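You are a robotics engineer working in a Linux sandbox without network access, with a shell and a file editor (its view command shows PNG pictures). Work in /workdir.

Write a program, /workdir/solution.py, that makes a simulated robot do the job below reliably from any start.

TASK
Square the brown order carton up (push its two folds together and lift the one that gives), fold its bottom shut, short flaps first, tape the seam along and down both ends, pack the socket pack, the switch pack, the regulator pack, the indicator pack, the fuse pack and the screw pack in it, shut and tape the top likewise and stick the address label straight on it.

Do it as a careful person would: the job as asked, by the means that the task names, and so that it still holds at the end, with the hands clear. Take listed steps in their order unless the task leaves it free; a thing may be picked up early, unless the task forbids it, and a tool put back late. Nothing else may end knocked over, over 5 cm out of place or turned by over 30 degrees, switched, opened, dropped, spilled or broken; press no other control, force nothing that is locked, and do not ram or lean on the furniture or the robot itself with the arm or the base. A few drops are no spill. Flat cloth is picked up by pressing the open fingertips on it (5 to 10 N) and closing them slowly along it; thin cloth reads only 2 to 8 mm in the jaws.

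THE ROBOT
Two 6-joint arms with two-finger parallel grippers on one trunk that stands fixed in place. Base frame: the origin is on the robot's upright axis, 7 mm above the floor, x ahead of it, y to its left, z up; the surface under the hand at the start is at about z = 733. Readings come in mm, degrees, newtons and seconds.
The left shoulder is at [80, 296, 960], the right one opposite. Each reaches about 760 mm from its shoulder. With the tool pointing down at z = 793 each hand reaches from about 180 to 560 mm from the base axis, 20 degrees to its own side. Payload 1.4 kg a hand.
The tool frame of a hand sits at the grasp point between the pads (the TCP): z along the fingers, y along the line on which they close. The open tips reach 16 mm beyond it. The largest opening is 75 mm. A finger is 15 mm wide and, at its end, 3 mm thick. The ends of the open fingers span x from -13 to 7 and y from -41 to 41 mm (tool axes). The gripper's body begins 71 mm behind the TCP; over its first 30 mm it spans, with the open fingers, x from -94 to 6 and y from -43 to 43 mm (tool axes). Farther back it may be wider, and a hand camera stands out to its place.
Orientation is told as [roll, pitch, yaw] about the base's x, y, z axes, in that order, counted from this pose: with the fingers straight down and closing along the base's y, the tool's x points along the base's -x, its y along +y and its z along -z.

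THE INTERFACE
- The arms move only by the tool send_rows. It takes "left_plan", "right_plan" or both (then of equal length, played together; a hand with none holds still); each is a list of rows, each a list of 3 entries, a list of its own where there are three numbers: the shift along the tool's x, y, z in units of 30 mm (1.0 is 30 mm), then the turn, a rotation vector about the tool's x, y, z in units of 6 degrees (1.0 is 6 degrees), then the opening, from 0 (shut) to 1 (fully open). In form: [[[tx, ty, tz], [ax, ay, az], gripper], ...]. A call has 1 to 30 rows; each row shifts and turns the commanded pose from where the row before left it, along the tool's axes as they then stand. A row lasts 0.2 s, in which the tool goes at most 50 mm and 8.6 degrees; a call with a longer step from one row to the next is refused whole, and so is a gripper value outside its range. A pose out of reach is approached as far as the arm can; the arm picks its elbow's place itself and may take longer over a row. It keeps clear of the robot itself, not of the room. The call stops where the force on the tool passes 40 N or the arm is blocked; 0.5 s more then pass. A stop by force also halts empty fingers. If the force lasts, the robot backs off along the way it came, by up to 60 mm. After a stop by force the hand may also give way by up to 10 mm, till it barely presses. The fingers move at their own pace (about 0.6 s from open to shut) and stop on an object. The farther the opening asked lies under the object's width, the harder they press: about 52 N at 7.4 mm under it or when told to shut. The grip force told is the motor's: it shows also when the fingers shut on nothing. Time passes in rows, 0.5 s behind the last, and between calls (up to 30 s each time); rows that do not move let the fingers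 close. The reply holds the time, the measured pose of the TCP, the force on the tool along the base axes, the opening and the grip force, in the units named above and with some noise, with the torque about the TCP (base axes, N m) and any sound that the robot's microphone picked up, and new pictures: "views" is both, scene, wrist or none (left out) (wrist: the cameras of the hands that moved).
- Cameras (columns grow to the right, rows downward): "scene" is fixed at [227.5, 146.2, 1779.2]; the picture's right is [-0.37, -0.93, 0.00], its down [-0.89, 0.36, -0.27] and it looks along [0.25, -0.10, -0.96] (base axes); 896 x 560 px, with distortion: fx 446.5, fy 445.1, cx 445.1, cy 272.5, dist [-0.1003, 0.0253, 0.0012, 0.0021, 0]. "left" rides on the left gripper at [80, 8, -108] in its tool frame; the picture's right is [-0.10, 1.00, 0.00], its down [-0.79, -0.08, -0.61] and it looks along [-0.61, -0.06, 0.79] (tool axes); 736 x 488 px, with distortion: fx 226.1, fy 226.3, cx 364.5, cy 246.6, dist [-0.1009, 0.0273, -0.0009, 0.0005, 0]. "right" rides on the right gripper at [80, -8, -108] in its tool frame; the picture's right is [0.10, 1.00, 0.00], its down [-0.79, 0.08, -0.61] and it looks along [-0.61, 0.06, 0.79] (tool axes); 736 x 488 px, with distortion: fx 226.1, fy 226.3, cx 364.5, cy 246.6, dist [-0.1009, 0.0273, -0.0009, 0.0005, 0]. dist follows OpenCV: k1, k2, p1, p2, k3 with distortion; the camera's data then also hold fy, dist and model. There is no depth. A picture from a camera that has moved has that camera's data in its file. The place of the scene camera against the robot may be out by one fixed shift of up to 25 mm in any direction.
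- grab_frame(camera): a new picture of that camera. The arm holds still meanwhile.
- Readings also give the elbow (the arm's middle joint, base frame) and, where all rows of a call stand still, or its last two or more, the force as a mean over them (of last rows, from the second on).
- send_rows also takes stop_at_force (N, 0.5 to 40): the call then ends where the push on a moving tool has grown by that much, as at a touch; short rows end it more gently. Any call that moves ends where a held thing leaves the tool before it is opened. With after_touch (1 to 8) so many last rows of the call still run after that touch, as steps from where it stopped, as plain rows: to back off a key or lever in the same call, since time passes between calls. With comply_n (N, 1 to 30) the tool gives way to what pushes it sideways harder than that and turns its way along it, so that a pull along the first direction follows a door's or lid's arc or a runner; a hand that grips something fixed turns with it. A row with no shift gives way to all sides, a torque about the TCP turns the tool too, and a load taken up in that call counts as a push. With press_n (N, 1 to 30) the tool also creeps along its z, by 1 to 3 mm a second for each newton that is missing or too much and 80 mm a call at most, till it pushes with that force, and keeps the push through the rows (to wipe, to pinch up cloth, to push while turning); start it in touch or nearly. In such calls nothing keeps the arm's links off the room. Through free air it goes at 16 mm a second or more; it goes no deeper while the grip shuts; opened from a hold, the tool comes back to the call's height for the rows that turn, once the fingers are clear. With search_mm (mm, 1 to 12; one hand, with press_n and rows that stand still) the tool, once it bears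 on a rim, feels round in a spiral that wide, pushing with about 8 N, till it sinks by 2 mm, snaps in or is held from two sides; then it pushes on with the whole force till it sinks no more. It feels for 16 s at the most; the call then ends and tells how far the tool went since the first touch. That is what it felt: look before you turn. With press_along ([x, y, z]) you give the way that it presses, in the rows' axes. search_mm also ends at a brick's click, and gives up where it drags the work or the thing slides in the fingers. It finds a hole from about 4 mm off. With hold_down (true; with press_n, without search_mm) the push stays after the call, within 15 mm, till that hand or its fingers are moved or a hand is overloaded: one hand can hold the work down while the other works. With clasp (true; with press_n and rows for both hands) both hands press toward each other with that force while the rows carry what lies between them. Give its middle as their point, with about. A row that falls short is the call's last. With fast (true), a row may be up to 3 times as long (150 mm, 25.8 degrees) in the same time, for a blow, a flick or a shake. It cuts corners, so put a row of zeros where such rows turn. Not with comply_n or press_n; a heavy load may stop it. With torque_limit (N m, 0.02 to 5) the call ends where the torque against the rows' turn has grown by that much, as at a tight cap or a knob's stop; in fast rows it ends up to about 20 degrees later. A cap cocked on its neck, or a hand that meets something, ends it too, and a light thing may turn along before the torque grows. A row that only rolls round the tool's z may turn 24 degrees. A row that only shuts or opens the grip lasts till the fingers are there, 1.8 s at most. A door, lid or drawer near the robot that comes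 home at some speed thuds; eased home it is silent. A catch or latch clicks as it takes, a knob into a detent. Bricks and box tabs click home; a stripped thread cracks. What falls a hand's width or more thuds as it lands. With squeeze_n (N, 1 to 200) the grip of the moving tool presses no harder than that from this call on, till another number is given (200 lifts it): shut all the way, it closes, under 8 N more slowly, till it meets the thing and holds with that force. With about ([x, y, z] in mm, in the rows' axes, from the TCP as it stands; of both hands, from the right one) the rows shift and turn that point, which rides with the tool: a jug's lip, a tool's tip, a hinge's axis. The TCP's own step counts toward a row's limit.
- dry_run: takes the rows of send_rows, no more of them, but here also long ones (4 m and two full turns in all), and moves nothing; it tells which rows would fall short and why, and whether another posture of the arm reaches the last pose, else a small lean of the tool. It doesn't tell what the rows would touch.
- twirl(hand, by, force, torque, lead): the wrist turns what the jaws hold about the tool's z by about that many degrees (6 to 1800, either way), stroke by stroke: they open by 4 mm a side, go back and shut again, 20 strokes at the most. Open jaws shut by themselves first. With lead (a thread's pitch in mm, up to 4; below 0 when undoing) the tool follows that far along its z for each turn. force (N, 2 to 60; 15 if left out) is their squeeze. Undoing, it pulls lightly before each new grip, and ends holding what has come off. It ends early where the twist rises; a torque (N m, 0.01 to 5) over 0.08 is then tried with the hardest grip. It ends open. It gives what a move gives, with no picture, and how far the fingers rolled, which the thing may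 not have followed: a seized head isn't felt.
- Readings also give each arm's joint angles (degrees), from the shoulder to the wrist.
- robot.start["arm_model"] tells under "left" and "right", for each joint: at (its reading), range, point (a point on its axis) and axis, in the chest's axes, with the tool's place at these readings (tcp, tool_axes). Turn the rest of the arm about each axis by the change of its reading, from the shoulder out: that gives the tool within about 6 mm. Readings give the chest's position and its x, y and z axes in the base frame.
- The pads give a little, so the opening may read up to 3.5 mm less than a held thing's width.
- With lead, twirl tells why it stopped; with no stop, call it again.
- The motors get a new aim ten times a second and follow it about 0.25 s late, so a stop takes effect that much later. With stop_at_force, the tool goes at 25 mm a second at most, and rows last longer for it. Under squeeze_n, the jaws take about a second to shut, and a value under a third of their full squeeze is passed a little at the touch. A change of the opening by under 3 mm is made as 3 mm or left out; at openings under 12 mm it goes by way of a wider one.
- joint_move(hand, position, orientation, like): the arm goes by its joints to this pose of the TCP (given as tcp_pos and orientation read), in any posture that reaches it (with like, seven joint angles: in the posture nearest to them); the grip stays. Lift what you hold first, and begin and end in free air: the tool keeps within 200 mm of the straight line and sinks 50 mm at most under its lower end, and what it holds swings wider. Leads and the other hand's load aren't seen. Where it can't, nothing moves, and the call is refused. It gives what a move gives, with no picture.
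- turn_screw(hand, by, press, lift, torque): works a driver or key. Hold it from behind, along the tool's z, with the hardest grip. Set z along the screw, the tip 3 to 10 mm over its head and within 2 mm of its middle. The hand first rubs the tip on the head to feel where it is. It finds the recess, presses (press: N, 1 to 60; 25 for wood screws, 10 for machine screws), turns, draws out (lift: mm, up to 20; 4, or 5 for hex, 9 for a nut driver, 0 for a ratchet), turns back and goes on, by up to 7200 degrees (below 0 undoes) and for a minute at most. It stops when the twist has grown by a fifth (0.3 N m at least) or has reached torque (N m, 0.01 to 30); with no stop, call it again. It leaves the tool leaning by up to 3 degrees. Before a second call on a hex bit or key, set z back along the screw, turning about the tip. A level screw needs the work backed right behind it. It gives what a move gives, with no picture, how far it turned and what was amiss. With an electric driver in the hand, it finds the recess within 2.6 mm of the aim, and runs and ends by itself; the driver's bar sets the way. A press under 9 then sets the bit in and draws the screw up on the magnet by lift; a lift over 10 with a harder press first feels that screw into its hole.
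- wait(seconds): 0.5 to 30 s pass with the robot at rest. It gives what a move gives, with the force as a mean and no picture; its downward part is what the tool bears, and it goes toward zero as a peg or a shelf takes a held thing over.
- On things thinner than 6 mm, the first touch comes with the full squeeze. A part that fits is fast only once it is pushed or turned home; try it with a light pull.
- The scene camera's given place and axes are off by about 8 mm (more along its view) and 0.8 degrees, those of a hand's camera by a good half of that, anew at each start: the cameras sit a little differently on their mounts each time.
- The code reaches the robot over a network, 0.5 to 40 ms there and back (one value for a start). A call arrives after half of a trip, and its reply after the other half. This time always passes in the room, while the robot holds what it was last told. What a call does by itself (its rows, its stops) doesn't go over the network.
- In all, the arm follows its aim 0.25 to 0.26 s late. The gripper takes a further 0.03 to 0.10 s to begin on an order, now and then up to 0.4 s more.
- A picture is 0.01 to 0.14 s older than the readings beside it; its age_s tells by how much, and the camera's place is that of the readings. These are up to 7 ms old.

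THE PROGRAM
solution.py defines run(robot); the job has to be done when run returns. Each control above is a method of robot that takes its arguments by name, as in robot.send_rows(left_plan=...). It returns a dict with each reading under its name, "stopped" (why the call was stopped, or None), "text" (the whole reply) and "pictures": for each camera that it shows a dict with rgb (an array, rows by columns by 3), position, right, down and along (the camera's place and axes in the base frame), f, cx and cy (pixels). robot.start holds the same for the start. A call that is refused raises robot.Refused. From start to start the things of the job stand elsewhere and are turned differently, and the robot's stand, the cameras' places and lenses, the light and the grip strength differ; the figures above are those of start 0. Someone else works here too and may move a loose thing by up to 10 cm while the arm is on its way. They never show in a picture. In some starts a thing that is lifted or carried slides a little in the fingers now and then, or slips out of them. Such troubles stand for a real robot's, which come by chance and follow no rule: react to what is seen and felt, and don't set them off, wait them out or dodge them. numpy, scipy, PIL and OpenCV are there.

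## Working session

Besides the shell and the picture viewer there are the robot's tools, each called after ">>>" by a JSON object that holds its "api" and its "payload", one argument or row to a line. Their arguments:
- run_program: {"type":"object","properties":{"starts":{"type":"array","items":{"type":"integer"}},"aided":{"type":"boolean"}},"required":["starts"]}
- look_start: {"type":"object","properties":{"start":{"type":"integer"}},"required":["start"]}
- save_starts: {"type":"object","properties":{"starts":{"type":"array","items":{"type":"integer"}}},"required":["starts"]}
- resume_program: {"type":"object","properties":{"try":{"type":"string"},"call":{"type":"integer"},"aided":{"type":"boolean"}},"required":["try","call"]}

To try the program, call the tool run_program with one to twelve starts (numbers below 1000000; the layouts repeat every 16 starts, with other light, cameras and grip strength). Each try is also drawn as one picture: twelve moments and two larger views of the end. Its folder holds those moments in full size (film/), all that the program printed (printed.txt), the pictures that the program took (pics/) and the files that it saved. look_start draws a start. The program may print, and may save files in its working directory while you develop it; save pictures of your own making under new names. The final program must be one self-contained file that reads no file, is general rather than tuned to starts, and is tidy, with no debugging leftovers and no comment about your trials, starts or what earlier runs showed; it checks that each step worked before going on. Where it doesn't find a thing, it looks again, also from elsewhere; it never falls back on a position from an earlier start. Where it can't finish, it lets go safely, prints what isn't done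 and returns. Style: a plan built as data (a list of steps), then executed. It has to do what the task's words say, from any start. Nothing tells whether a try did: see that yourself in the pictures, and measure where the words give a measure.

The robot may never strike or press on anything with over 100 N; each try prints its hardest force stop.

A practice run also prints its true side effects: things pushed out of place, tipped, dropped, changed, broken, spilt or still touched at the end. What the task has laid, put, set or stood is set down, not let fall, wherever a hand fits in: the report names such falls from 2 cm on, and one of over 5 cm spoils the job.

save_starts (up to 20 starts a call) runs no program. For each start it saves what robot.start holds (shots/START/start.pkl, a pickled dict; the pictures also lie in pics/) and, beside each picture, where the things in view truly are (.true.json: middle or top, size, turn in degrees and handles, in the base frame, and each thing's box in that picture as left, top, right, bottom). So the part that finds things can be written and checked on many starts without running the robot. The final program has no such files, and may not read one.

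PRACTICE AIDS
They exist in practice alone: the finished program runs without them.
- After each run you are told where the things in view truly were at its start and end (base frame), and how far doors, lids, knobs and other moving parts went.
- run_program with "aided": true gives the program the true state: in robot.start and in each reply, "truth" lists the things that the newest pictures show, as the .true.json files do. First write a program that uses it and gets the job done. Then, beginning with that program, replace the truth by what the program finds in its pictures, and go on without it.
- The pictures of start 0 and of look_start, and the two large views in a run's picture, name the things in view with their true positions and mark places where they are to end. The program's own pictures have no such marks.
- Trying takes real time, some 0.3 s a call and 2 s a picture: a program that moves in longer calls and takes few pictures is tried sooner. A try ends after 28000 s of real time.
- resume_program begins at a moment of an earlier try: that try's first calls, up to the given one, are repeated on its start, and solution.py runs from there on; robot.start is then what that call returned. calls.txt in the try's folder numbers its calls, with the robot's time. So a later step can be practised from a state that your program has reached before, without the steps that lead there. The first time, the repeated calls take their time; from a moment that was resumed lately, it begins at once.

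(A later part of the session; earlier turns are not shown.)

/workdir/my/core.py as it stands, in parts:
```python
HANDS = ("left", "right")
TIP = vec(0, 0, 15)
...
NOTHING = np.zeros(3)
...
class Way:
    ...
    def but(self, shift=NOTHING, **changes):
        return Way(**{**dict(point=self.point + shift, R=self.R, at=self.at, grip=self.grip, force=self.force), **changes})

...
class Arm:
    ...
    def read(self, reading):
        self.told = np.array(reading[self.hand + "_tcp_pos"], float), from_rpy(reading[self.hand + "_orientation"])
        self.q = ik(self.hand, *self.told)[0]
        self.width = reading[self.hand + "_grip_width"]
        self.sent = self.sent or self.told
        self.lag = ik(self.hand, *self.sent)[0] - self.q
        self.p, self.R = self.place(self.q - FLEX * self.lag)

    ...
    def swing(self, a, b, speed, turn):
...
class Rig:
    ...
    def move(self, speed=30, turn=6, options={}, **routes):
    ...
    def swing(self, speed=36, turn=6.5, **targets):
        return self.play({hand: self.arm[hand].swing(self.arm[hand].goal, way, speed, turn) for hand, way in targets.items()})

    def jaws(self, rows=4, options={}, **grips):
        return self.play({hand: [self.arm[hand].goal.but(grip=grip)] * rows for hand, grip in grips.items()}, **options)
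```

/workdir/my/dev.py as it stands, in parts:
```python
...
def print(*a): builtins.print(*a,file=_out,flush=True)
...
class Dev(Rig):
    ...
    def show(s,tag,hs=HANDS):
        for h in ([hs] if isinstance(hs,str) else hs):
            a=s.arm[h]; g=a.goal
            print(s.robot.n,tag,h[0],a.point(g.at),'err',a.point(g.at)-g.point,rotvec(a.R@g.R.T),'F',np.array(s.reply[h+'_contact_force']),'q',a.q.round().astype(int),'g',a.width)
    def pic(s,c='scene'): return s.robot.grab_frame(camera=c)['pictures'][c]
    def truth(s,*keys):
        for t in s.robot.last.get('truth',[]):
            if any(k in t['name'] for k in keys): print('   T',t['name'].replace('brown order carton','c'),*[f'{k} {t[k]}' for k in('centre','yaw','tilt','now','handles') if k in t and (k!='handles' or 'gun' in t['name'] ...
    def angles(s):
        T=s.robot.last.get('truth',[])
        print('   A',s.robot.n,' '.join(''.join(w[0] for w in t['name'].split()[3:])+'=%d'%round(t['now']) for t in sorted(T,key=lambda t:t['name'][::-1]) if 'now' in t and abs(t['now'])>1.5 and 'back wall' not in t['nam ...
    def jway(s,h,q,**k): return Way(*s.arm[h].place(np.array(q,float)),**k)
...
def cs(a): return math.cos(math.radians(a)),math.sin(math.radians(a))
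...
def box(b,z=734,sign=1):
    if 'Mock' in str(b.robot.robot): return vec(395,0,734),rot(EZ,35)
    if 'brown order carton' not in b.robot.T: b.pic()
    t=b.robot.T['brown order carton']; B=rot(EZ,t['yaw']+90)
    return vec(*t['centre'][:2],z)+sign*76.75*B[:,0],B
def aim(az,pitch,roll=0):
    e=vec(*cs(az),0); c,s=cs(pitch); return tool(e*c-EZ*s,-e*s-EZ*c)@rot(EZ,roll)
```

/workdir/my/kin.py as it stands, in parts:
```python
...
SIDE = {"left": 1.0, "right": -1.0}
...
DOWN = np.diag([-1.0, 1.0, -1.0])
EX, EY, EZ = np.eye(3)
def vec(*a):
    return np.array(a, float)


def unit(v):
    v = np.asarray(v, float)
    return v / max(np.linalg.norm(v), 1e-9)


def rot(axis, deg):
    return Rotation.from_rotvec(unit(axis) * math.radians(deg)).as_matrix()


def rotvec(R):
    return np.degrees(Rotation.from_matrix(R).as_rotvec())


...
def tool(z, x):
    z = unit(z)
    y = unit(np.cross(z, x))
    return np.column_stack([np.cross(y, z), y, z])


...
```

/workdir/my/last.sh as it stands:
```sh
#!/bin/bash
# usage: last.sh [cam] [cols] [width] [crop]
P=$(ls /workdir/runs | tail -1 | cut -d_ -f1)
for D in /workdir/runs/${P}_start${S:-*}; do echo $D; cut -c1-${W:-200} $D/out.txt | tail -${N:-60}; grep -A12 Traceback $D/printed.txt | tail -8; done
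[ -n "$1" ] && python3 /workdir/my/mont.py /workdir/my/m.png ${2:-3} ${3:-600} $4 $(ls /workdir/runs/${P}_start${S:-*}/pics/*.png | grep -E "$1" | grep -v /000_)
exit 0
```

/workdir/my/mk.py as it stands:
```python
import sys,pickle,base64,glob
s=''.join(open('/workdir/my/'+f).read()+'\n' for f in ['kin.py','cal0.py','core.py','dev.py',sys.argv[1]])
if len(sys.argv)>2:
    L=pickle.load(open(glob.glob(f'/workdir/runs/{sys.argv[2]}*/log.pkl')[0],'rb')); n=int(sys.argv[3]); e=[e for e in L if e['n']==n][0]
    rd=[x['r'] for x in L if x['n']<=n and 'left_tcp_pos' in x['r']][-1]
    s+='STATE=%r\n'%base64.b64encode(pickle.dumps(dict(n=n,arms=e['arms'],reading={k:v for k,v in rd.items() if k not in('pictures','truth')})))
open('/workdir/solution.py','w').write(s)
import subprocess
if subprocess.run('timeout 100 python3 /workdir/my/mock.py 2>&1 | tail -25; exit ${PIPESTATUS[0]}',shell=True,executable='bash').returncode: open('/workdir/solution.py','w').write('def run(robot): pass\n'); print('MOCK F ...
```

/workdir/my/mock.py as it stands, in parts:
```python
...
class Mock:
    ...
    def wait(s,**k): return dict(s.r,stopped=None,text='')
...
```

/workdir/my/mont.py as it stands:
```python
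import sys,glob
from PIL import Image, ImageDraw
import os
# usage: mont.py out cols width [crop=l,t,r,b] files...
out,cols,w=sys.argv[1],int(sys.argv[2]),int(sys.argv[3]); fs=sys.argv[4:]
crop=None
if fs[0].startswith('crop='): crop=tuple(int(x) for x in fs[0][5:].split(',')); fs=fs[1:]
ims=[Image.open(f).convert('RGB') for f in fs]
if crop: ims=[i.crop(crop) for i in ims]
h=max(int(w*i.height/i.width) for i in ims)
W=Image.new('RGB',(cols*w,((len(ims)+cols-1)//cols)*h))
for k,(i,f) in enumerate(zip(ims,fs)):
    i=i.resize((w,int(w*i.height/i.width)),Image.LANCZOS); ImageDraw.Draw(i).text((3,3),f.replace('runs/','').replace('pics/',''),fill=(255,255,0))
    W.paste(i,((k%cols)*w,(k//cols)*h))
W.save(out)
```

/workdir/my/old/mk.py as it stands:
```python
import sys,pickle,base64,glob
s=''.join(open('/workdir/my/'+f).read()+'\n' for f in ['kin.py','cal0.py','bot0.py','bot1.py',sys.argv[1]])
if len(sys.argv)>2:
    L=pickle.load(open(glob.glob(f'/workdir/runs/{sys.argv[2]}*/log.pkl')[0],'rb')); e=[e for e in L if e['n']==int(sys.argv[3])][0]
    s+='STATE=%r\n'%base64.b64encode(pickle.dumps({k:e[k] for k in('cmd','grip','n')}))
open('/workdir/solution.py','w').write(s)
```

View /workdir/my/m.png

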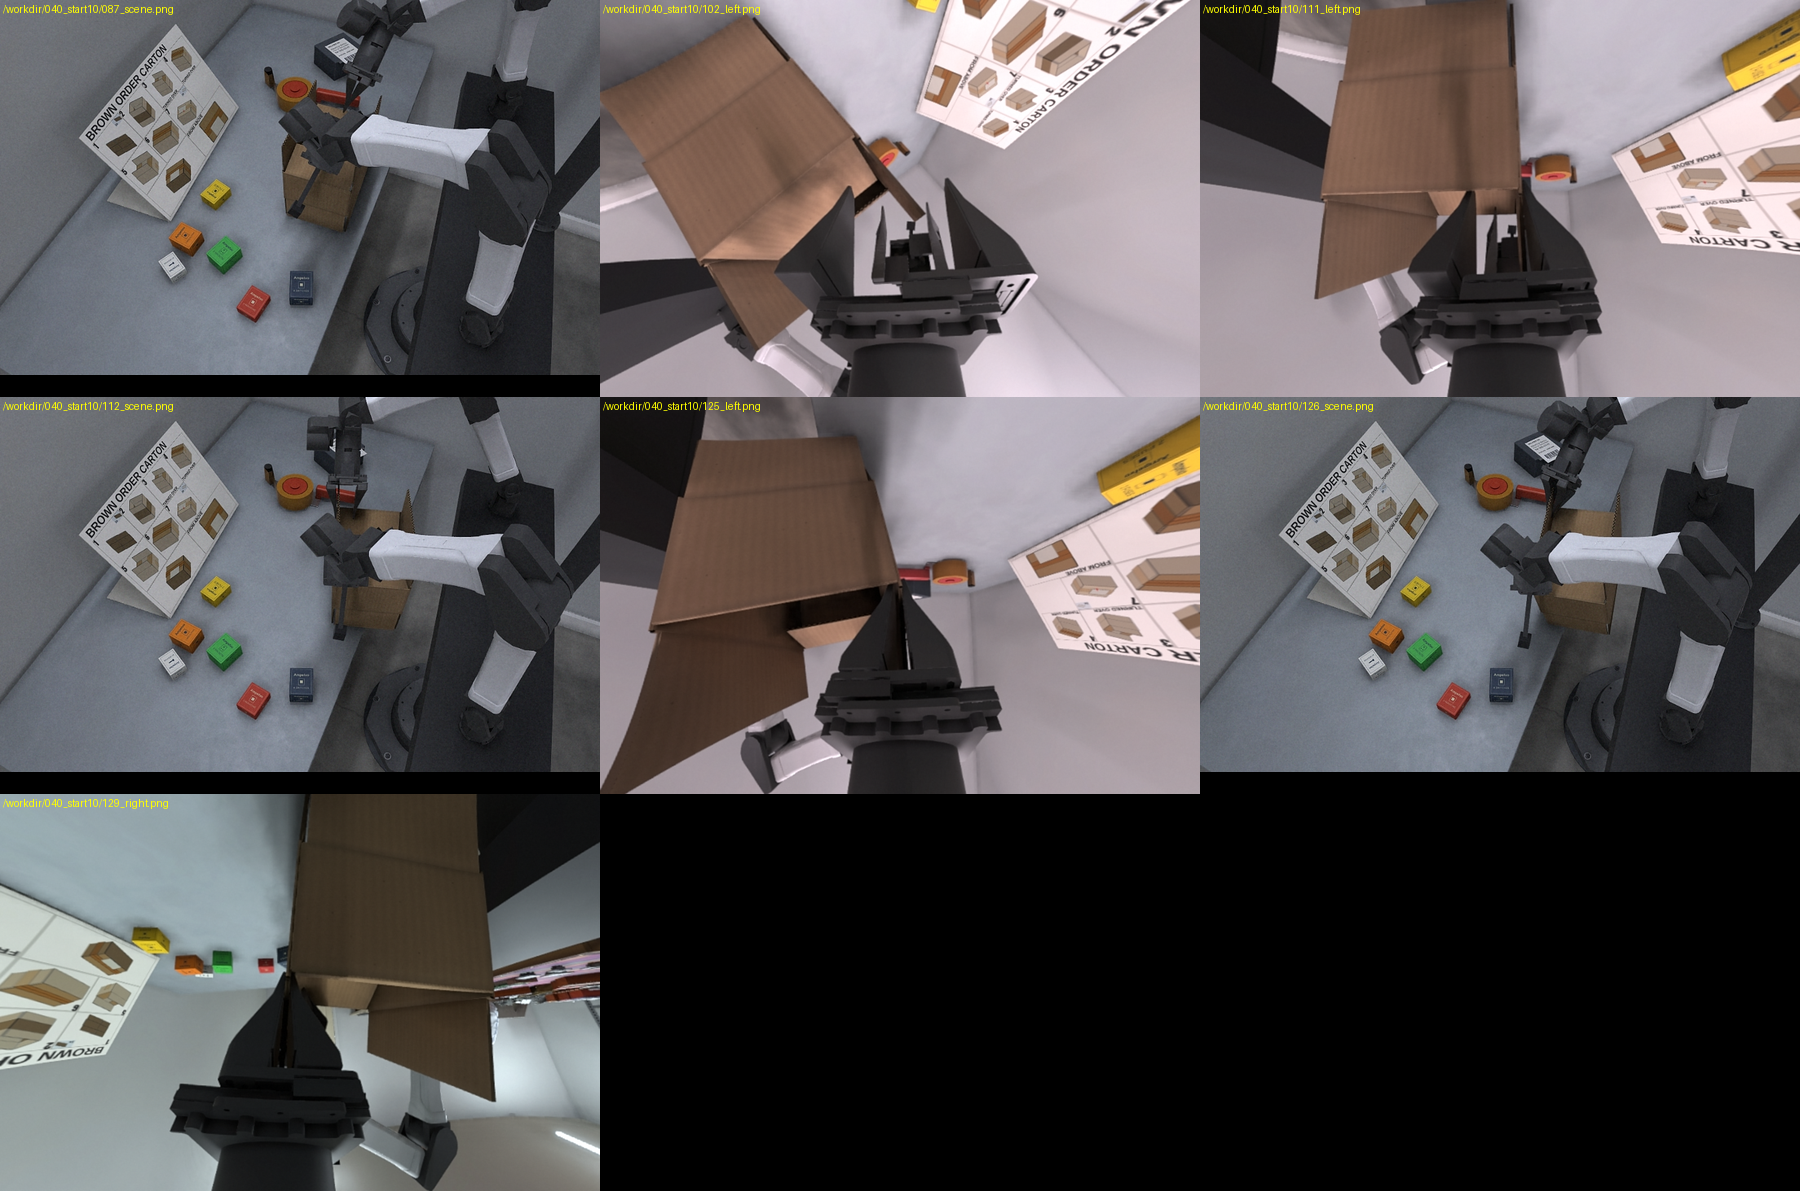

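```bash
cd /workdir/my; cat > e19.py <<'E'
def main(b):
    O,B=vec(414.1,5.9,734),rot(EZ,15); V,U,_=B.T
    def F(o,i,ut=90,press=0,f=0,p=45,top=181,a=45):
        out={}
        for h in HANDS:
            u=SIDE[h]*U; Po,Pi=[O+k[0]*V+(top+k[1])*EZ+ut*u for k in(o,i)]
            y=unit(Po-Pi); n=np.cross(y,u); n*=-np.sign(n[2]); c,s=cs(p); R=tool(-u*c+n*s,u); M=(Po+Pi)/2
            Q=Pi+(Po-Pi)*(f+.01)/(f+press+.02)
            out[h]=Way(Q,R,vec(4,0,15)+R.T@(Q-M),min(1,(np.linalg.norm(Po-Pi)-3)/75),-(press+f)*EZ)
        return out
    b.move(8,**F((82,60),(18,15))); b.angles()
    b.move(8,**F((82,44),(18,-1),press=4)); b.angles(); b.show('in')
    for o,i,pr,f in(((72,40),(18,-1),4,.2),((62,35),(18,-1),4,.5),((53,30),(18,-1),4,1),((46,22),(18,-1),4,1.6),((46,22),(5,2),1.5,1.6),((41,12),(-12,2),1,2.4),((39,3),(-15,4),0,5)):
        b.move(5,**F(o,i,press=pr,f=f)); b.angles()
        if o[0] in(46,39): b.show(o)
    b.pic('left')
    if b.robot.T.get('brown order carton back bottom flap',{'now':90})['now']<70: return
    b.move(5,left=[F((39,3),(-15,14),f=10)['left'],F((39,3),(10,8),f=10)['left'],F((39,3),(36,3.5),f=10)['left']]); b.angles()
    A=b.arm['right']
    b.move(right=[A.goal.but(force=NOTHING),Way(O-20*V-140*U+215*EZ,aim(85,45),TIP,0)]); b.angles()
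    def S(a,f=0,off=0,u=-50):
        c,s=cs(a); n=-V*c+EZ*s
        return Way(O-76.75*V+181.5*EZ+u*U+58*(EZ*c+V*s)+(5+off)*n,aim(60+a*.2,35+.1*a),TIP,0,-f*n)
    b.move(right=[S(0,0,30,-170),S(0,0,30)]); b.angles(); b.move(8,right=S(0))
    for a,f in((15,1.2),(30,1.8),(50,2.5),(70,3.2),(90,5),(90,9)):
        b.move(10,right=S(a,f)); b.angles()
    b.show('shut'); b.pic('left'); b.pic('right')
E
python3 mk.py e19.py 040 81
```

```text
(no output)
```

>>> {"api": "resume_program", "payload": {
  "try": "040_start10",
  "call": 81,
  "aided": true
}}

```text
start 10: the program ran to its end; ended at 139 s after 10 calls; force stops 0; side effects: do carton back is still touched; do carton left bottom is still touched; do carton right bottom is still touched; do carton back bottom is still touched; picture: runs/041_start10/film.png
truly, at the start (base frame, mm): brown order carton middle [489.0, 69.0, 736.0], turned -88.0 degrees; socket pack middle [602.0, 272.0, 756.0], turned 158.0 degrees; brown order carton inside top [442.0, 67.0, 813.0], turned -88.0 degrees; switch pack middle [410.0, 289.0, 756.0], turned -162.0 degrees; regulator pack middle [705.0, 265.0, 755.0], turned -99.0 degrees; indicator pack middle [496.0, 355.0, 748.0], turned 168.0 degrees; fuse pack middle [696.0, 123.0, 750.0], turned -18.0 degrees; screw pack middle [704.0, 338.0, 749.0], turned 59.0 degrees; address label middle [525.0, -463.0, 810.0], turned -125.0 degrees; brown order carton back bottom flap middle [404.0, -84.0, 745.0], turned to 0.0 degrees (shut 90.0, open 0.0); brown order carton front bottom flap middle [397.0, 65.0, 736.0], turned to 0.0 degrees (shut 90.0, open 0.0); brown order carton right bottom flap middle [409.0, -119.0, 739.0], turned to -0.0 degrees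 (shut 90.0, open 0.0); brown order carton left bottom flap middle [400.0, 101.0, 743.0], turned to 0.0 degrees (shut 90.0, open 0.0); brown order carton back wall middle [495.0, -81.0, 745.0], turned to 178.0 degrees (shut 90.0, open 0.0); brown order carton left wall middle [487.0, 104.0, 743.0], turned to 2.0 degrees (shut 90.0, open 0.0); brown order carton back top flap middle [586.0, -77.0, 745.0], turned to 0.0 degrees (shut 90.0, open 0.0)
truly, at the end (base frame, mm): brown order carton middle [285.0, -24.0, 863.0], turned -78.0 degrees; socket pack middle [602.0, 272.0, 756.0], turned 158.0 degrees; switch pack middle [410.0, 289.0, 756.0], turned -162.0 degrees; regulator pack middle [705.0, 265.0, 755.0], turned -99.0 degrees; indicator pack middle [496.0, 355.0, 748.0], turned 168.0 degrees; fuse pack middle [696.0, 123.0, 750.0], turned -18.0 degrees; screw pack middle [704.0, 338.0, 749.0], turned 59.0 degrees; address label middle [525.0, -463.0, 810.0], turned -125.0 degrees; brown order carton left bottom flap middle [344.0, 62.0, 904.0], turned to 103.5 degrees (shut 90.0, open 0.0); brown order carton right bottom flap middle [378.0, -84.0, 902.0], turned to 105.5 degrees (shut 90.0, open 0.0); brown order carton left wall middle [338.0, 99.0, 863.0], turned to 87.6 degrees (shut 90.0, open 0.0); brown order carton right wall middle [385.0, -120.0, 863.0], turned to 87.6 degrees (shut 90.0, open 0.0); brown order carton back bottom flap middle [434.0, 2.0, 955.0], turned to 4.5 degrees (shut 90.0, open 0.0); brown order carton back wall middle [437.0, 2.0, 863.0], turned to 92.4 degrees (shut 90.0, open 0.0); brown order carton left top flap middle [338.0, 99.0, 776.0], turned to -0.0 degrees (shut 90.0, open 0.0); brown order carton right top flap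 middle [384.0, -120.0, 776.0], turned to -0.0 degrees (shut 90.0, open 0.0)
truly, parts that move: brown order carton back bottom flap turns from 90 (shut) to 0 (open) degrees: 0 at the start, 0 to 19.2 on the way, 4.5 at the end; brown order carton front bottom flap turns from 90 (shut) to 0 (open) degrees: 0 at the start, 0 to 0.1 on the way, 0.1 at the end; brown order carton right bottom flap turns from 90 (shut) to 0 (open) degrees: -0 at the start, -0 to 107.5 on the way, 105.5 at the end; brown order carton left bottom flap turns from 90 (shut) to 0 (open) degrees: 0 at the start, 0 to 103.5 on the way, 103.5 at the end; brown order carton back wall turns from 90 (shut) to 0 (open) degrees: 178 at the start, 90.1 to 178 on the way, 92.4 at the end; brown order carton left wall turns from 90 (shut) to 0 (open) degrees: 2 at the start, 2 to 89.9 on the way, 87.6 at the end; brown order carton back top flap turns from 90 (shut) to 0 (open) degrees: 0 at the start, 0 to 0 on the way, 0 at the end; brown order carton right wall turns from 90 (shut) to 0 (open) degrees: 89.9 at the start, 87.4 to 89.9 on the way, 87.6 at the end
```

```bash
cd /workdir/my; ./last.sh 'left|right' 3 600
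```

```text
/workdir/runs/041_start10
   A 82 lw=87 rw=87 lbf=79 rbf=79 [([332.0, -17.0, 863.0], -75.0, 90)]
   A 83 lw=88 rw=88 bbf=3 lbf=85 rbf=90 [([331.0, -18.0, 863.0], -76.0, 90)]
83 in l [415.7  96.1 920.3] err [ 7.4 -1.4  6.2] [-0.2 -2.1  1. ] F [-0.4 -0.1  4.6] q [ 27  -3 133  -6  77 -55] g 74.8
83 in r [460.9 -76.5 918.7] err [ 6.  -0.1  4.5] [ 0.  -1.2 -0.4] F [1.  0.  4.8] q [ 17  21 102  23  46 -90] g 74.8
   A 84 lw=88 rw=88 bbf=9 lbf=86 rbf=98 [([323.0, -19.0, 863.0], -76.0, 90)]
   A 85 lw=88 rw=88 bbf=12 lbf=79 rbf=93 [([313.0, -20.0, 863.0], -76.0, 90)]
   A 86 lw=87 rw=87 bbf=13 lbf=82 rbf=89 [([301.0, -24.0, 863.0], -76.0, 90)]
   A 87 lw=87 rw=87 bbf=19 lbf=85 rbf=93 [([298.0, -25.0, 863.0], -76.0, 90)]
87 (46, 22) l [422.5 101.9 926.9] err [6.6 2.4 6.3] [-0.1 -1.4  1.3] F [ 1.3 -0.3  3.8] q [ 30  -5 140 -13  81 -55] g 33.0
87 (46, 22) r [469.5 -74.5 923.7] err [ 6.9 -0.2  3.1] [-0.1 -1.6 -1.2] F [ 1.2 -0.8  5.4] q [ 18  16 114  11  47 -89] g 32.6
   A 88 lw=87 rw=87 bbf=6 lbf=95 rbf=108 [([283.0, -26.0, 863.0], -77.0, 90)]
88 (46, 22) l [422.1 102.9 928.3] err [6.  3.3 1. ] [ 0.5 -1.6  0.9] F [-1.4  1.   2.3] q [ 26  -3 131   2  73 -50] g 41.8
88 (46, 22) r [462.4 -77.3 920.4] err [-0.2 -3.1 -6.9] [-0.7  0.5 -0.5] F [-1.6  0.2  0.3] q [ 17  22  99  35  46 -89] g 42.5
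   A 89 lw=88 rw=88 bbf=6 lbf=99 rbf=107 [([284.0, -24.0, 863.0], -78.0, 90)]
   A 90 lw=88 rw=88 bbf=4 lbf=104 rbf=106 [([285.0, -24.0, 863.0], -78.0, 90)]
90 (39, 3) l [420.6 101.2 911.7] err [-7.8 -1.7 -6.3] [-0.4  2.4  0.2] F [-0.6 -1.2  3.9] q [ 20  10 113  30  54 -43] g 51.0
90 (39, 3) r [468.6 -75.9 908. ] err [ -6.3  -5.  -10.1] [-1.6  2.2 -0.2] F [-5.3 -0.6  2.3] q [ 17  44  62  80  45 -90] g 51.3
```

View /workdir/my/m.png

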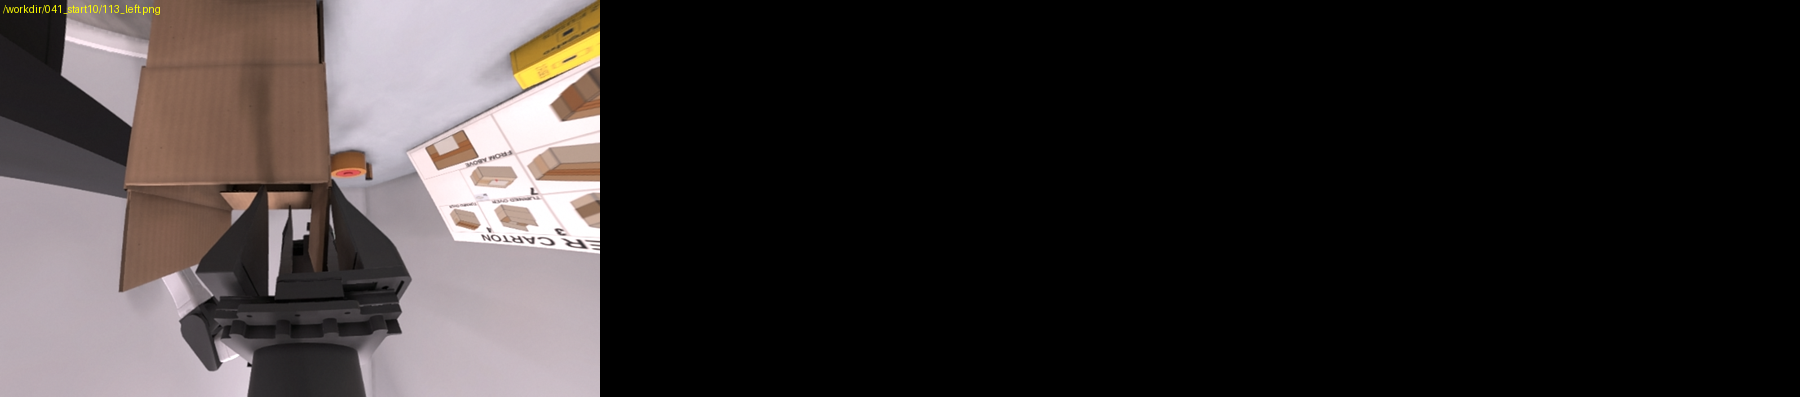

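```bash
cd /workdir; cut -c1-150 runs/030*/out.txt; ls runs | tr '\n' ' '; cut -c1-150 runs/038*/out.txt | head -24
```

```text
  !limit left [-13.  48.  87.  94.  20.  49.] [431. 193. 962.]
  !limit right [-12.  51.  81. 100.  18.  48.] [ 429. -193.  962.]
  !limit left [-12.  47.  88.  92.  20.  45.] [426. 207. 963.]
  !limit right [-11.  50.  83.  97.  18.  44.] [ 423. -207.  963.]
50 S l [436.5 167.1 972.3] err [-0.7 -0.6 -1.7] [-0.   0.2 -0.1] F [3.6 1.6 0.6] q [  1  12 102  51  33 -90] g 0.0
50 S r [ 429.3 -165.2  973.4] err [-0.4  0.5 -0.6] [ 0.1  0.5 -0.2] F [ 2.9 -1.1  0.5] q [  2  12 103  49  33 -87] g 0.0
   A 51 lw=91 rw=91 rbf=2 [([357.0, 2.0, 863.0], -91.0, 90)]
15 3
   A 52 lw=91 rw=91 lbf=15 rbf=15 [([357.0, 2.0, 863.0], -91.0, 90)]
30 3.5
   A 53 lw=91 rw=91 lbf=29 rbf=28 [([357.0, 2.0, 863.0], -91.0, 90)]
53 30 l [437.2  88.5 965. ] err [ 1.8  2.5 -3.2] [0.3 0.2 0.3] F [1.1 4.2 0.8] q [ 16  11 103  35  45 -68] g 0.0
50 3.5
   A 54 lw=91 rw=91 lbf=48 rbf=48 [([357.0, 2.0, 863.0], -91.0, 90)]
70 3.5
   A 55 lw=91 rw=91 lbf=73 rbf=73 [([357.0, 2.0, 863.0], -91.0, 90)]
90 3.5
   A 56 lw=91 rw=91 lbf=96 rbf=96 [([357.0, 2.0, 863.0], -91.0, 90)]
56 90 l [435.8  56.  914.7] err [ 1.2  5.3 -2.3] [ 1.2 -0.2  0.7] F [-1.2  0.6  2.1] q [ 26  18 101  33  61 -60] g 0.0
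70 0
   A 57 lw=91 rw=91 lbf=74 rbf=72 [([357.0, 2.0, 863.0], -91.0, 90)]
50 0
   A 58 lw=91 rw=91 lbf=53 rbf=53 [([357.0, 2.0, 863.0], -91.0, 90)]
30 0
   A 59 lw=91 rw=91 lbf=48 rbf=48 [([357.0, 2.0, 863.0], -91.0, 90)]
59 30 l [436.   85.5 965.5] err [ 0.6 -0.5 -2.7] [ 0.4 -0.1 -0. ] F [ 1.7 -1.2  0.7] q [ 17  11 103  35  45 -68] g 0.0
60 2
   A 60 lw=90 rw=90 lbf=65 rbf=63 [([359.0, 2.0, 863.0], -91.0, 90)]
90 3.5
   A 61 lw=90 rw=90 lbf=98 rbf=97 [([359.0, 2.0, 863.0], -91.0, 90)]
61 90 l [430.5  52.9 912.7] err [-4.2  2.2 -4.3] [ 0.8  0.9 -0.2] F [-1.9  0.2  3.2] q [ 27  18 101  33  60 -60] g 0.0
110 4
   A 62 lw=90 rw=90 lbf=122 rbf=118 [([359.0, 2.0, 863.0], -91.0, 90)]
130 4
   A 63 lw=90 rw=90 lbf=142 rbf=142 [([358.0, 2.0, 863.0], -91.0, 90)]
145 4
   A 64 lw=90 rw=90 lbf=149 rbf=150 [([359.0, 2.0, 863.0], -91.0, 90)]
64 145 l [429.4  77.5 868. ] err [-5.8  0.4 -1.8] [-0.1  1.1 -0. ] F [ 0.  -4.   4.6] q [ 27  22 102  34  69 -62] g 0.0
110 0
   A 65 lw=90 rw=90 lbf=110 rbf=112 [([359.0, 2.0, 863.0], -91.0, 90)]
80 0
   A 66 lw=90 rw=90 lbf=85 rbf=86 [([359.0, 2.0, 863.0], -91.0, 90)]
50 0
   A 67 lw=90 rw=90 lbf=79 rbf=80 [([359.0, 2.0, 863.0], -91.0, 90)]
   A 69 lw=90 rw=90 lbf=79 rbf=80 [([359.0, 2.0, 863.0], -91.0, 90)]
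002_start4 003_start4 004_start10 004_start2 004_start5 005_start10 006_start10 007_start10 008_start10 009_start10 010_start10 011_start10 012_start10 013_start10 013_start2 013_start5 014_start10 015_start10 016_start10 016_start2 017_start10 017_start2 018_start10 019_start10 020_start10 021_start10 022_start10 023_start10 024_start10 025_start10 026_start10 027_start10 028_start10 029_start10 030_start10 031_start10 032_start10 033_start10 034_start10 035_start10 036_start10 037_start10 038_start10 039_start10 040_start10 041_start10    A 81 lw=87 rw=87 lbf=79 rbf=79 [([343.0, -43.0, 865.0], -57.0, 91)]
   A 83 lw=87 rw=87 lbf=79 rbf=80 [([341.0, -44.0, 863.0], -53.0, 90)]
   A 85 lw=88 rw=88 lbf=79 rbf=80 [([317.0, -58.0, 863.0], -52.0, 90)]
   A 86 lw=87 rw=87 lbf=79 rbf=80 [([308.0, -65.0, 863.0], -52.0, 90)]
   A 87 lw=88 rw=88 lbf=79 rbf=80 [([297.0, -73.0, 863.0], -52.0, 90)]
87 50 l [325.4 104.8 882.1] err [-19.1  21.1 -39.8] [5.7 7.1 1.8] F [0.2 3.7 5.6] q [ 36 -18 156 -12  80 -54] g 56.3
87 50 r [480.  -88.8 921.2] err [ 25.4 -15.1  -0.8] [-3.8 -4.9 -3.4] F [ 4.3 -1.9  6.2] q [  13   21  107   21   37 -109] g 53.9
   A 88 lw=88 rw=88 lbf=79 rbf=80 [([291.0, -76.0, 863.0], -52.0, 90)]
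   A 89 lw=87 rw=87 lbf=79 rbf=79 [([265.0, -63.0, 863.0], -53.0, 90)]
89 90 l [290.2 107.3 853.8] err [-39.6  29.6 -61.3] [ 8.9 12.2  0.9] F [ 0.1 -0.3  0.2] q [ 32 -16 157  -9  76 -16] g 37.6
89 90 r [ 430.5 -104.7  869.6] err [-13.6 -19.2 -45.5] [-7.8  5.1 -1.7] F [-3.8 -0.1 -0.3] q [ 11  32  96  41  35 -76] g 45.8
   A 91 lw=87 rw=87 lbf=79 rbf=79 [([316.0, -81.0, 863.0], -49.0, 90)]
   A 93 lw=87 rw=87 lbf=79 rbf=79 [([304.0, -77.0, 863.0], -53.0, 90)]
   A 95 lw=88 rw=88 lbf=109 rbf=100 fbf=-4 [([301.0, -77.0, 863.0], -54.0, 89)]
   A 97 lw=87 rw=87 lbf=110 rbf=111 fbf=-3 [([313.0, -62.0, 863.0], -56.0, 90)]
   A 98 lw=87 rw=87 lbf=110 rbf=112 fbf=-3 [([321.0, -56.0, 863.0], -56.0, 91)]
   A 99 lw=87 rw=87 lbf=111 rbf=113 fbf=-6 [([332.0, -46.0, 863.0], -57.0, 90)]
99 50 l [330.7  66.8 921.5] err [-9.7 -4.6 -4.5] [-0.6  1.5 -1.5] F [-3.  -3.9  7.3] q [ 22  -8 145 -11  51  24] g 50.6
99 50 r [430.1 -68.9 909.7] err [ -5.3  -4.4 -16.3] [-3.8  2.  -0.9] F [-0.7  1.5  4.2] q [ 14  36  81  57  30 -43] g 63.1
   A 100 lw=88 rw=88 lbf=113 rbf=115 fbf=-6 [([337.0, -40.0, 863.0], -58.0, 90)]
   A 101 lw=88 rw=88 lbf=116 rbf=119 fbf=-3 [([336.0, -40.0, 863.0], -58.0, 90)]
101 90 l [333.8  75.6 914.9] err [-17.2  -7.5  -4.2] [-1.4  3.1 -2.4] F [ 0.1 -2.7  8.7] q [ 25 -12 149 -11  52 -19] g 38.3
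101 90 r [443.9 -63.5 897.3] err [ -6.5  -4.7 -21.8] [-4.1  2.1 -0.4] F [1.3 1.9 6. ] q [ 15  35  86  54  30 -78] g 40.9
   A 103 lw=87 rw=87 lbf=143 rbf=81 ltf=6 [([297.0, 6.0, 881.0], -65.0, 88)]
```

```bash
cd /workdir/my; cat > e20.py <<'E'
def main(b):
    O,B=vec(414.1,5.9,734),rot(EZ,15); V,U,_=B.T
    def S(a,f=0,off=0,r=55):
        c,s=cs(a); cb,sb=cs(32+.2*a); out={}
        for h in HANDS:
            u=SIDE[h]*U; n=u*c+EZ*s
            out[h]=Way(O+111.75*u+178*EZ+r*(EZ*c-u*s)+(5+off)*n,tool(-u*cb-EZ*sb+.25*V,u),TIP,0,-f*n)
        return out
    b.move(**S(60)); b.move(10,**S(80,1)); b.move(10,**S(115,3)); b.move(10,**S(150,4)); b.angles()
    b.robot.wait(seconds=25); b.move(10,**S(115,1)); b.move(10,**S(85)); b.move(10,**S(60)); b.angles()
    def T(a,w,r=0,f=0,ut=85,p=45,side=1,top=181):
        out={}; c,s=cs(a); d=EZ*c-side*V*s; n=side*V*c+EZ*s
        for h in HANDS:
            u=SIDE[h]*U; R=tool(-u*cs(p)[0]-d*cs(p)[1],u)
            out[h]=Way(O+side*75*V+top*EZ+ut*u+r*d+6*n,R,(0,0,15),w/75,-f*EZ)
        return out
    b.move(**{h:w.but(SIDE[h]*U*90) for h,w in S(60).items()})
    b.move(**T(5,60,35,ut=150)); b.move(10,**T(5,60,25)); b.angles(); b.move(6,**T(5,60,-3,3)); b.angles()
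    b.move(6,**T(5,12,-3,3)); b.jaws(left=.16,right=.16); b.angles(); b.show('pinch'); b.pic('left')
    for a in(20,35,50,65,75):
        b.move(10,3,**T(a,12,-3+a*.1,3)); b.angles()
    b.show('twist'); b.pic('left')
    b.move(10,3,**T(40,12,10,0)); b.angles(); b.move(10,**T(35,30,45,0)); b.move(10,**T(35,30,50,0,150)); b.angles(); b.pic('left')
E
python3 mk.py e20.py 040 78
```

```text
  !limit right [  10.   66.   13.  106.   44. -100.] [ 528. -119.  950.]
  !limit right [ 11.  66.  13. 104.  44. -98.] [ 526. -110.  949.]
  !limit right [ 17.  64.  18.  94.  45. -89.] [513. -56. 936.]
```

```bash
cd /workdir/my; python3 - <<'E'
s=open('e20.py').read()
s=s.replace("T(5,60,35,ut=150)","T(20,70,35,ut=150)").replace("T(5,60,25)","T(20,70,25)").replace("T(5,60,-3,3)","T(20,70,6,3)").replace("T(5,12,-3,3)","T(20,12,-3,3)").replace("(20,35,50,65,75)","(35,50,65,75)").replace("+6*n,","+(6+(w-12)*.15)*n,")
open('e20.py','w').write(s)
E
python3 mk.py e20.py 040 78
```

```text
(no output)
```

>>> {"api": "resume_program", "payload": {
  "try": "040_start10",
  "call": 78,
  "aided": true
}}

```text
start 10: the program ran to its end; ended at 172 s after 18 calls; force stops 0; side effects: do carton back is still touched; do carton back bottom is still touched; do carton right bottom is still touched; do carton left bottom is still touched; picture: runs/042_start10/film.png
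truly, at the start (base frame, mm): brown order carton middle [489.0, 69.0, 736.0], turned -88.0 degrees; socket pack middle [602.0, 272.0, 756.0], turned 158.0 degrees; brown order carton inside top [442.0, 67.0, 813.0], turned -88.0 degrees; switch pack middle [410.0, 289.0, 756.0], turned -162.0 degrees; regulator pack middle [705.0, 265.0, 755.0], turned -99.0 degrees; indicator pack middle [496.0, 355.0, 748.0], turned 168.0 degrees; fuse pack middle [696.0, 123.0, 750.0], turned -18.0 degrees; screw pack middle [704.0, 338.0, 749.0], turned 59.0 degrees; address label middle [525.0, -463.0, 810.0], turned -125.0 degrees; brown order carton back bottom flap middle [404.0, -84.0, 745.0], turned to 0.0 degrees (shut 90.0, open 0.0); brown order carton front bottom flap middle [397.0, 65.0, 736.0], turned to 0.0 degrees (shut 90.0, open 0.0); brown order carton right bottom flap middle [409.0, -119.0, 739.0], turned to -0.0 degrees (shut 90.0, open 0.0); brown order carton left bottom flap middle [400.0, 101.0, 743.0], turned to 0.0 degrees (shut 90.0, open 0.0); brown order carton back wall middle [495.0, -81.0, 745.0], turned to 178.0 degrees (shut 90.0, open 0.0); brown order carton left wall middle [487.0, 104.0, 743.0], turned to 2.0 degrees (shut 90.0, open 0.0); brown order carton back top flap middle [586.0, -77.0, 745.0], turned to 0.0 degrees (shut 90.0, open 0.0)
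truly, at the end (base frame, mm): brown order carton middle [342.0, -16.0, 863.0], turned -76.0 degrees; socket pack middle [602.0, 272.0, 756.0], turned 158.0 degrees; brown order carton inside top [416.0, 3.0, 911.0], turned -76.0 degrees; switch pack middle [410.0, 289.0, 756.0], turned -162.0 degrees; regulator pack middle [705.0, 265.0, 755.0], turned -99.0 degrees; indicator pack middle [496.0, 355.0, 748.0], turned 168.0 degrees; fuse pack middle [696.0, 123.0, 750.0], turned -18.0 degrees; screw pack middle [704.0, 338.0, 749.0], turned 59.0 degrees; address label middle [525.0, -463.0, 810.0], turned -125.0 degrees; brown order carton right bottom flap middle [437.0, -71.0, 906.0], turned to 100.9 degrees (shut 90.0, open 0.0); brown order carton left bottom flap middle [397.0, 71.0, 913.0], turned to 90.1 degrees (shut 90.0, open 0.0); brown order carton back bottom flap middle [462.0, 9.0, 940.0], turned to 53.4 degrees (shut 90.0, open 0.0); brown order carton right wall middle [445.0, -108.0, 864.0], turned to 87.6 degrees (shut 90.0, open 0.0); brown order carton left wall middle [389.0, 109.0, 864.0], turned to 87.6 degrees (shut 90.0, open 0.0); brown order carton back wall middle [492.0, 17.0, 864.0], turned to 92.4 degrees (shut 90.0, open 0.0); brown order carton right top flap middle [445.0, -108.0, 776.0], turned to -0.0 degrees (shut 90.0, open 0.0)
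truly, parts that move: brown order carton back bottom flap turns from 90 (shut) to 0 (open) degrees: 0 at the start, 0 to 53.4 on the way, 53.4 at the end; brown order carton front bottom flap turns from 90 (shut) to 0 (open) degrees: 0 at the start, -0.5 to 0.9 on the way, -0.5 at the end; brown order carton right bottom flap turns from 90 (shut) to 0 (open) degrees: -0 at the start, -0 to 148.2 on the way, 100.9 at the end; brown order carton left bottom flap turns from 90 (shut) to 0 (open) degrees: 0 at the start, 0 to 121.3 on the way, 90.1 at the end; brown order carton back wall turns from 90 (shut) to 0 (open) degrees: 178 at the start, 90.1 to 178 on the way, 92.4 at the end; brown order carton left wall turns from 90 (shut) to 0 (open) degrees: 2 at the start, 2 to 89.9 on the way, 87.6 at the end; brown order carton back top flap turns from 90 (shut) to 0 (open) degrees: 0 at the start, 0 to 1.2 on the way, 1.2 at the end; brown order carton right wall turns from 90 (shut) to 0 (open) degrees: 89.9 at the start, 87.3 to 89.9 on the way, 87.6 at the end
```

```bash
cd /workdir/my; ./last.sh 'left|right' 3 600
```

```text
/workdir/runs/042_start10
   A 82 lw=88 rw=88 lbf=121 rbf=148 [([341.0, -14.0, 863.0], -76.0, 90)]
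   A 86 lw=87 rw=87 lbf=79 rbf=89 [([340.0, -15.0, 863.0], -76.0, 90)]
   A 89 lw=87 rw=87 lbf=79 rbf=89 [([340.0, -15.0, 863.0], -76.0, 90)]
   A 90 lw=87 rw=87 lbf=107 rbf=114 [([340.0, -15.0, 863.0], -76.0, 90)]
   A 92 lw=87 rw=87 bbf=14 lbf=98 rbf=108 [([344.0, -15.0, 863.0], -75.0, 90)]
92 pinch l [474.  105.4 919. ] err [ 3.1 -3.8  4.8] [-0.8 -0.   0.2] F [-1.   1.2  7.6] q [ 19  11 116  10  63 -52] g 13.2
92 pinch r [517.1 -56.4 913. ] err [ 2.2 -1.3 -1.2] [-0.4  0.  -0.8] F [ 2.7 -0.5  3. ] q [ 17  39  72  50  45 -89] g 12.1
   A 94 lw=87 rw=87 bbf=29 lbf=102 rbf=110 [([340.0, -16.0, 863.0], -75.0, 90)]
   A 95 lw=87 rw=87 bbf=45 lbf=105 rbf=110 [([339.0, -16.0, 863.0], -75.0, 90)]
  >> 96 ['stopped in row 5 (right hand): the held thing left the tool; the commanded pose is now the measured one']
HALT
```

View /workdir/my/m.png

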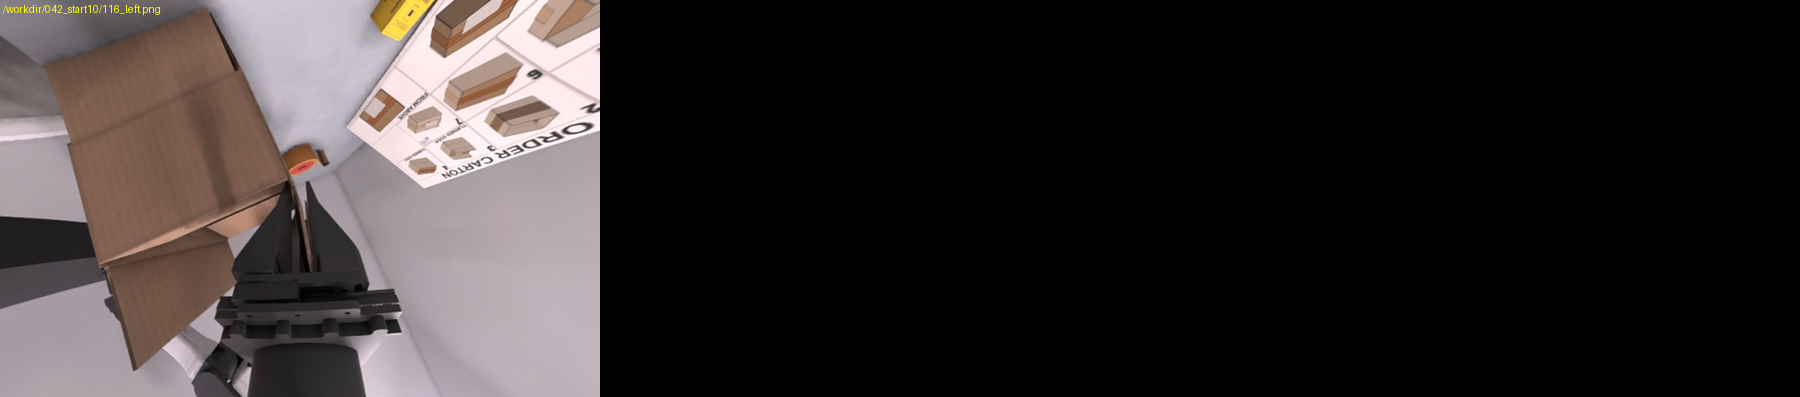

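```bash
cd /workdir/my; cat > e21.py <<'E'
def main(b):
    O,B=vec(414.1,5.9,734),rot(EZ,15); V,U,_=B.T
    def S(a,f=0,off=0,r=55):
        c,s=cs(a); cb,sb=cs(30+.27*a); out={}
        for h in HANDS:
            u=SIDE[h]*U; n=u*c+EZ*s
            out[h]=Way(O+111.75*u+178*EZ+r*(EZ*c-u*s)+(5+off)*n,tool(-u*cb-EZ*sb+.15*V,u),TIP,0,-f*n)
        return out
    b.move(**S(60)); b.move(10,**S(80,1)); b.move(10,**S(105,2.5)); b.move(10,**S(130,3.5)); b.move(10,**S(150,4)); b.angles(); b.show('over')
    b.robot.wait(seconds=25); b.move(10,**S(120,1)); b.move(10,**S(90)); b.move(10,**S(60)); b.angles()
    def P(O,yaw,half,z,az,a=0,f=0,off=0,r=0,pitch=30):
        c,s=cs(a); out={}
        for h,k in zip(HANDS,az):
            u=SIDE[h]*rot(EZ,yaw)@EY; n=u*c+EZ*s
            out[h]=Way(O+half*u+z*EZ+r*(EZ*c-u*s)+(5+off)*n,aim(k,pitch),TIP,0,-f*n)
        return out
    Y=lambda y,z=160,**k:P(O+vec(10,-30,0)*(y-15)/15,y,111.75,z,(-75,75+y*.3),pitch=12,**k)
    b.move(**Y(15,215,off=20)); b.move(**Y(15,off=20)); b.move(8,**Y(15)); b.move(**Y(15,f=3))
    b.move(8,4,**Y(30,f=3)); b.move(**Y(30)); b.move(**Y(30,off=25)); b.move(**Y(30,240,off=35)); b.angles()
    O,B=box(b); V,U,_=B.T; yaw=rotvec(B)[2]; print(O,yaw)
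    S=lambda a,f=0,off=0:P(O,yaw-90,76.75,181.5,(-90,40+a*.3),a,f,off,58,30+.1*a)
    b.move(left=[S(0,0,30)['left'].but(150*U)],right=[S(0,0,30)['right'].but(-150*U)]); b.angles()
    b.move(**S(0,0,25)); b.angles(); b.move(8,**S(0)); b.angles()
    for a,f in((12,5),(30,5.5),(50,5.5),(70,5.5),(88,6)):
        b.move(8,**S(a,f)); print(a,f); b.angles()
        if a in(30,88): b.show(a)
    b.robot.wait(seconds=20)
    for a,f in((70,2),(50,0),(35,0)): b.move(8,**S(a,f))
    b.move(**S(40,0,40)); b.pic(); b.angles(); O,B=box(b); U=B[:,1]
    Hd=lambda z,g,f,u=60:Way(O+u*U+(185+z)*EZ,aim(yaw-90,40),(5,0,15),g,-f*EZ)
    b.move(left=Hd(85,1,0)); b.swing(right=b.jway('right',[0,10,90,60,90,0]))
    for z,g,f in((35,1,0),(22,.8,4),(10,.7,8),(0,.65,13)):
        b.move(6,left=Hd(z,g,f)); b.angles()
    b.show('hold','left'); b.pic('left')
    A=b.arm['right']
    def G(H,yaw,rev,up=0,grip=None,gx=45):
        R=rot(EZ,yaw); return Way(H+R@vec(gx,0,-5)+up*EZ,R@rot(EY,-15*rev)@rot(EZ,180*rev)@DOWN,grip=grip)
    H=vec(495,-304,763); w=G(H,2,0,gx=30)
    b.swing(right=w.but(vec(-10,0,70),R=rot(EY,-15)@w.R,grip=.8)); b.move(20,right=w); b.jaws(right=0)
    A.load=(4.5,vec(-85,15,0)); H=vec(410,-390,763)
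    b.move(15,right=[G(vec(460,-304,763),2,0,40,gx=30),G(H,58,0,40,gx=30)]); b.move(8,right=G(H,58,0,gx=30)); A.load=(0,NOTHING); b.jaws(2,right=0); b.jaws(right=.8)
    b.move(right=G(H,58,0,70,gx=30)); b.swing(right=G(H,58,1,70,gx=35)); b.pic('right'); b.show('rev','right'); b.truth('gun')
    b.move(15,right=G(H,58,1,gx=35)); b.jaws(right=0); b.pic('right'); b.truth('gun'); b.show('got','right'); A.load=(4.5,vec(78,-15,20))
    b.move(15,right=G(H,58,1,100,gx=35)); b.pic('right'); b.truth('gun'); b.show('up','right')
E
sed -i "s/return vec(395,0,734),rot(EZ,35)/return vec(424,-24,734),rot(EZ,30)/" dev.py; python3 mk.py e21.py 040 78
```

```text
(no output)
```

>>> {"api": "resume_program", "payload": {
  "try": "040_start10",
  "call": 78,
  "aided": true
}}

```text
start 10: the program ran to its end; ended at 241 s after 53 calls; force stops 0; side effects: do carton left is still touched; do gun is still touched; do carton back bottom is still touched; picture: runs/043_start10/film.png
truly, at the start (base frame, mm): brown order carton middle [489.0, 69.0, 736.0], turned -88.0 degrees; socket pack middle [602.0, 272.0, 756.0], turned 158.0 degrees; brown order carton inside top [442.0, 67.0, 813.0], turned -88.0 degrees; switch pack middle [410.0, 289.0, 756.0], turned -162.0 degrees; regulator pack middle [705.0, 265.0, 755.0], turned -99.0 degrees; indicator pack middle [496.0, 355.0, 748.0], turned 168.0 degrees; fuse pack middle [696.0, 123.0, 750.0], turned -18.0 degrees; screw pack middle [704.0, 338.0, 749.0], turned 59.0 degrees; address label middle [525.0, -463.0, 810.0], turned -125.0 degrees; brown order carton back bottom flap middle [404.0, -84.0, 745.0], turned to 0.0 degrees (shut 90.0, open 0.0); brown order carton front bottom flap middle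 [397.0, 65.0, 736.0], turned to 0.0 degrees (shut 90.0, open 0.0); brown order carton right bottom flap middle [409.0, -119.0, 739.0], turned to -0.0 degrees (shut 90.0, open 0.0); brown order carton left bottom flap middle [400.0, 101.0, 743.0], turned to 0.0 degrees (shut 90.0, open 0.0); brown order carton back wall middle [495.0, -81.0, 745.0], turned to 178.0 degrees (shut 90.0, open 0.0); brown order carton left wall middle [487.0, 104.0, 743.0], turned to 2.0 degrees (shut 90.0, open 0.0); brown order carton back top flap middle [586.0, -77.0, 745.0], turned to 0.0 degrees (shut 90.0, open 0.0)
truly, at the end (base frame, mm): brown order carton middle [265.0, -161.0, 860.0], turned -22.0 degrees; socket pack middle [602.0, 272.0, 756.0], turned 158.0 degrees; switch pack middle [410.0, 289.0, 756.0], turned -162.0 degrees; regulator pack middle [705.0, 265.0, 755.0], turned -99.0 degrees; indicator pack middle [496.0, 355.0, 748.0], turned 168.0 degrees; fuse pack middle [696.0, 123.0, 750.0], turned -18.0 degrees; screw pack middle [704.0, 338.0, 749.0], turned 59.0 degrees; address label middle [525.0, -463.0, 810.0], turned -125.0 degrees; brown order carton back wall middle [324.0, -19.0, 868.0], turned to 90.8 degrees (shut 90.0, open 0.0); red tape gun middle [443.0, -297.0, 864.0], turned 58.0 degrees; brown order carton back top flap middle [339.0, -19.0, 778.0], turned to -0.8 degrees (shut 90.0, open 0.0); brown order carton back bottom flap middle [307.0, -24.0, 957.0], turned to 9.4 degrees (shut 90.0, open 0.0); brown order carton left bottom flap middle [219.0, -62.0, 896.0], turned to 98.4 degrees (shut 90.0, open 0.0); brown order carton left wall middle [192.0, -47.0, 847.0], turned to 89.2 degrees (shut 90.0, open 0.0); brown order carton left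 top flap middle [206.0, -48.0, 760.0], turned to -0.0 degrees (shut 90.0, open 0.0); label feeder middle [547.0, -478.0, 772.0], turned -125.0 degrees
truly, parts that move: brown order carton back bottom flap turns from 90 (shut) to 0 (open) degrees: 0 at the start, 0 to 24.1 on the way, 9.4 at the end; brown order carton front bottom flap turns from 90 (shut) to 0 (open) degrees: 0 at the start, 0 to 82.8 on the way, 46.2 at the end; brown order carton right bottom flap turns from 90 (shut) to 0 (open) degrees: -0 at the start, -0 to 157.6 on the way, 95.7 at the end; brown order carton left bottom flap turns from 90 (shut) to 0 (open) degrees: 0 at the start, 0 to 162.3 on the way, 98.4 at the end; brown order carton back wall turns from 90 (shut) to 0 (open) degrees: 178 at the start, 90.1 to 178 on the way, 90.8 at the end; brown order carton left wall turns from 90 (shut) to 0 (open) degrees: 2 at the start, 2 to 89.9 on the way, 89.2 at the end; brown order carton back top flap turns from 90 (shut) to 0 (open) degrees: 0 at the start, -0.8 to 0 on the way, -0.8 at the end; brown order carton right wall turns from 90 (shut) to 0 (open) degrees: 87.4 at the start, 87.3 to 87.4 on the way, 87.4 at the end
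```

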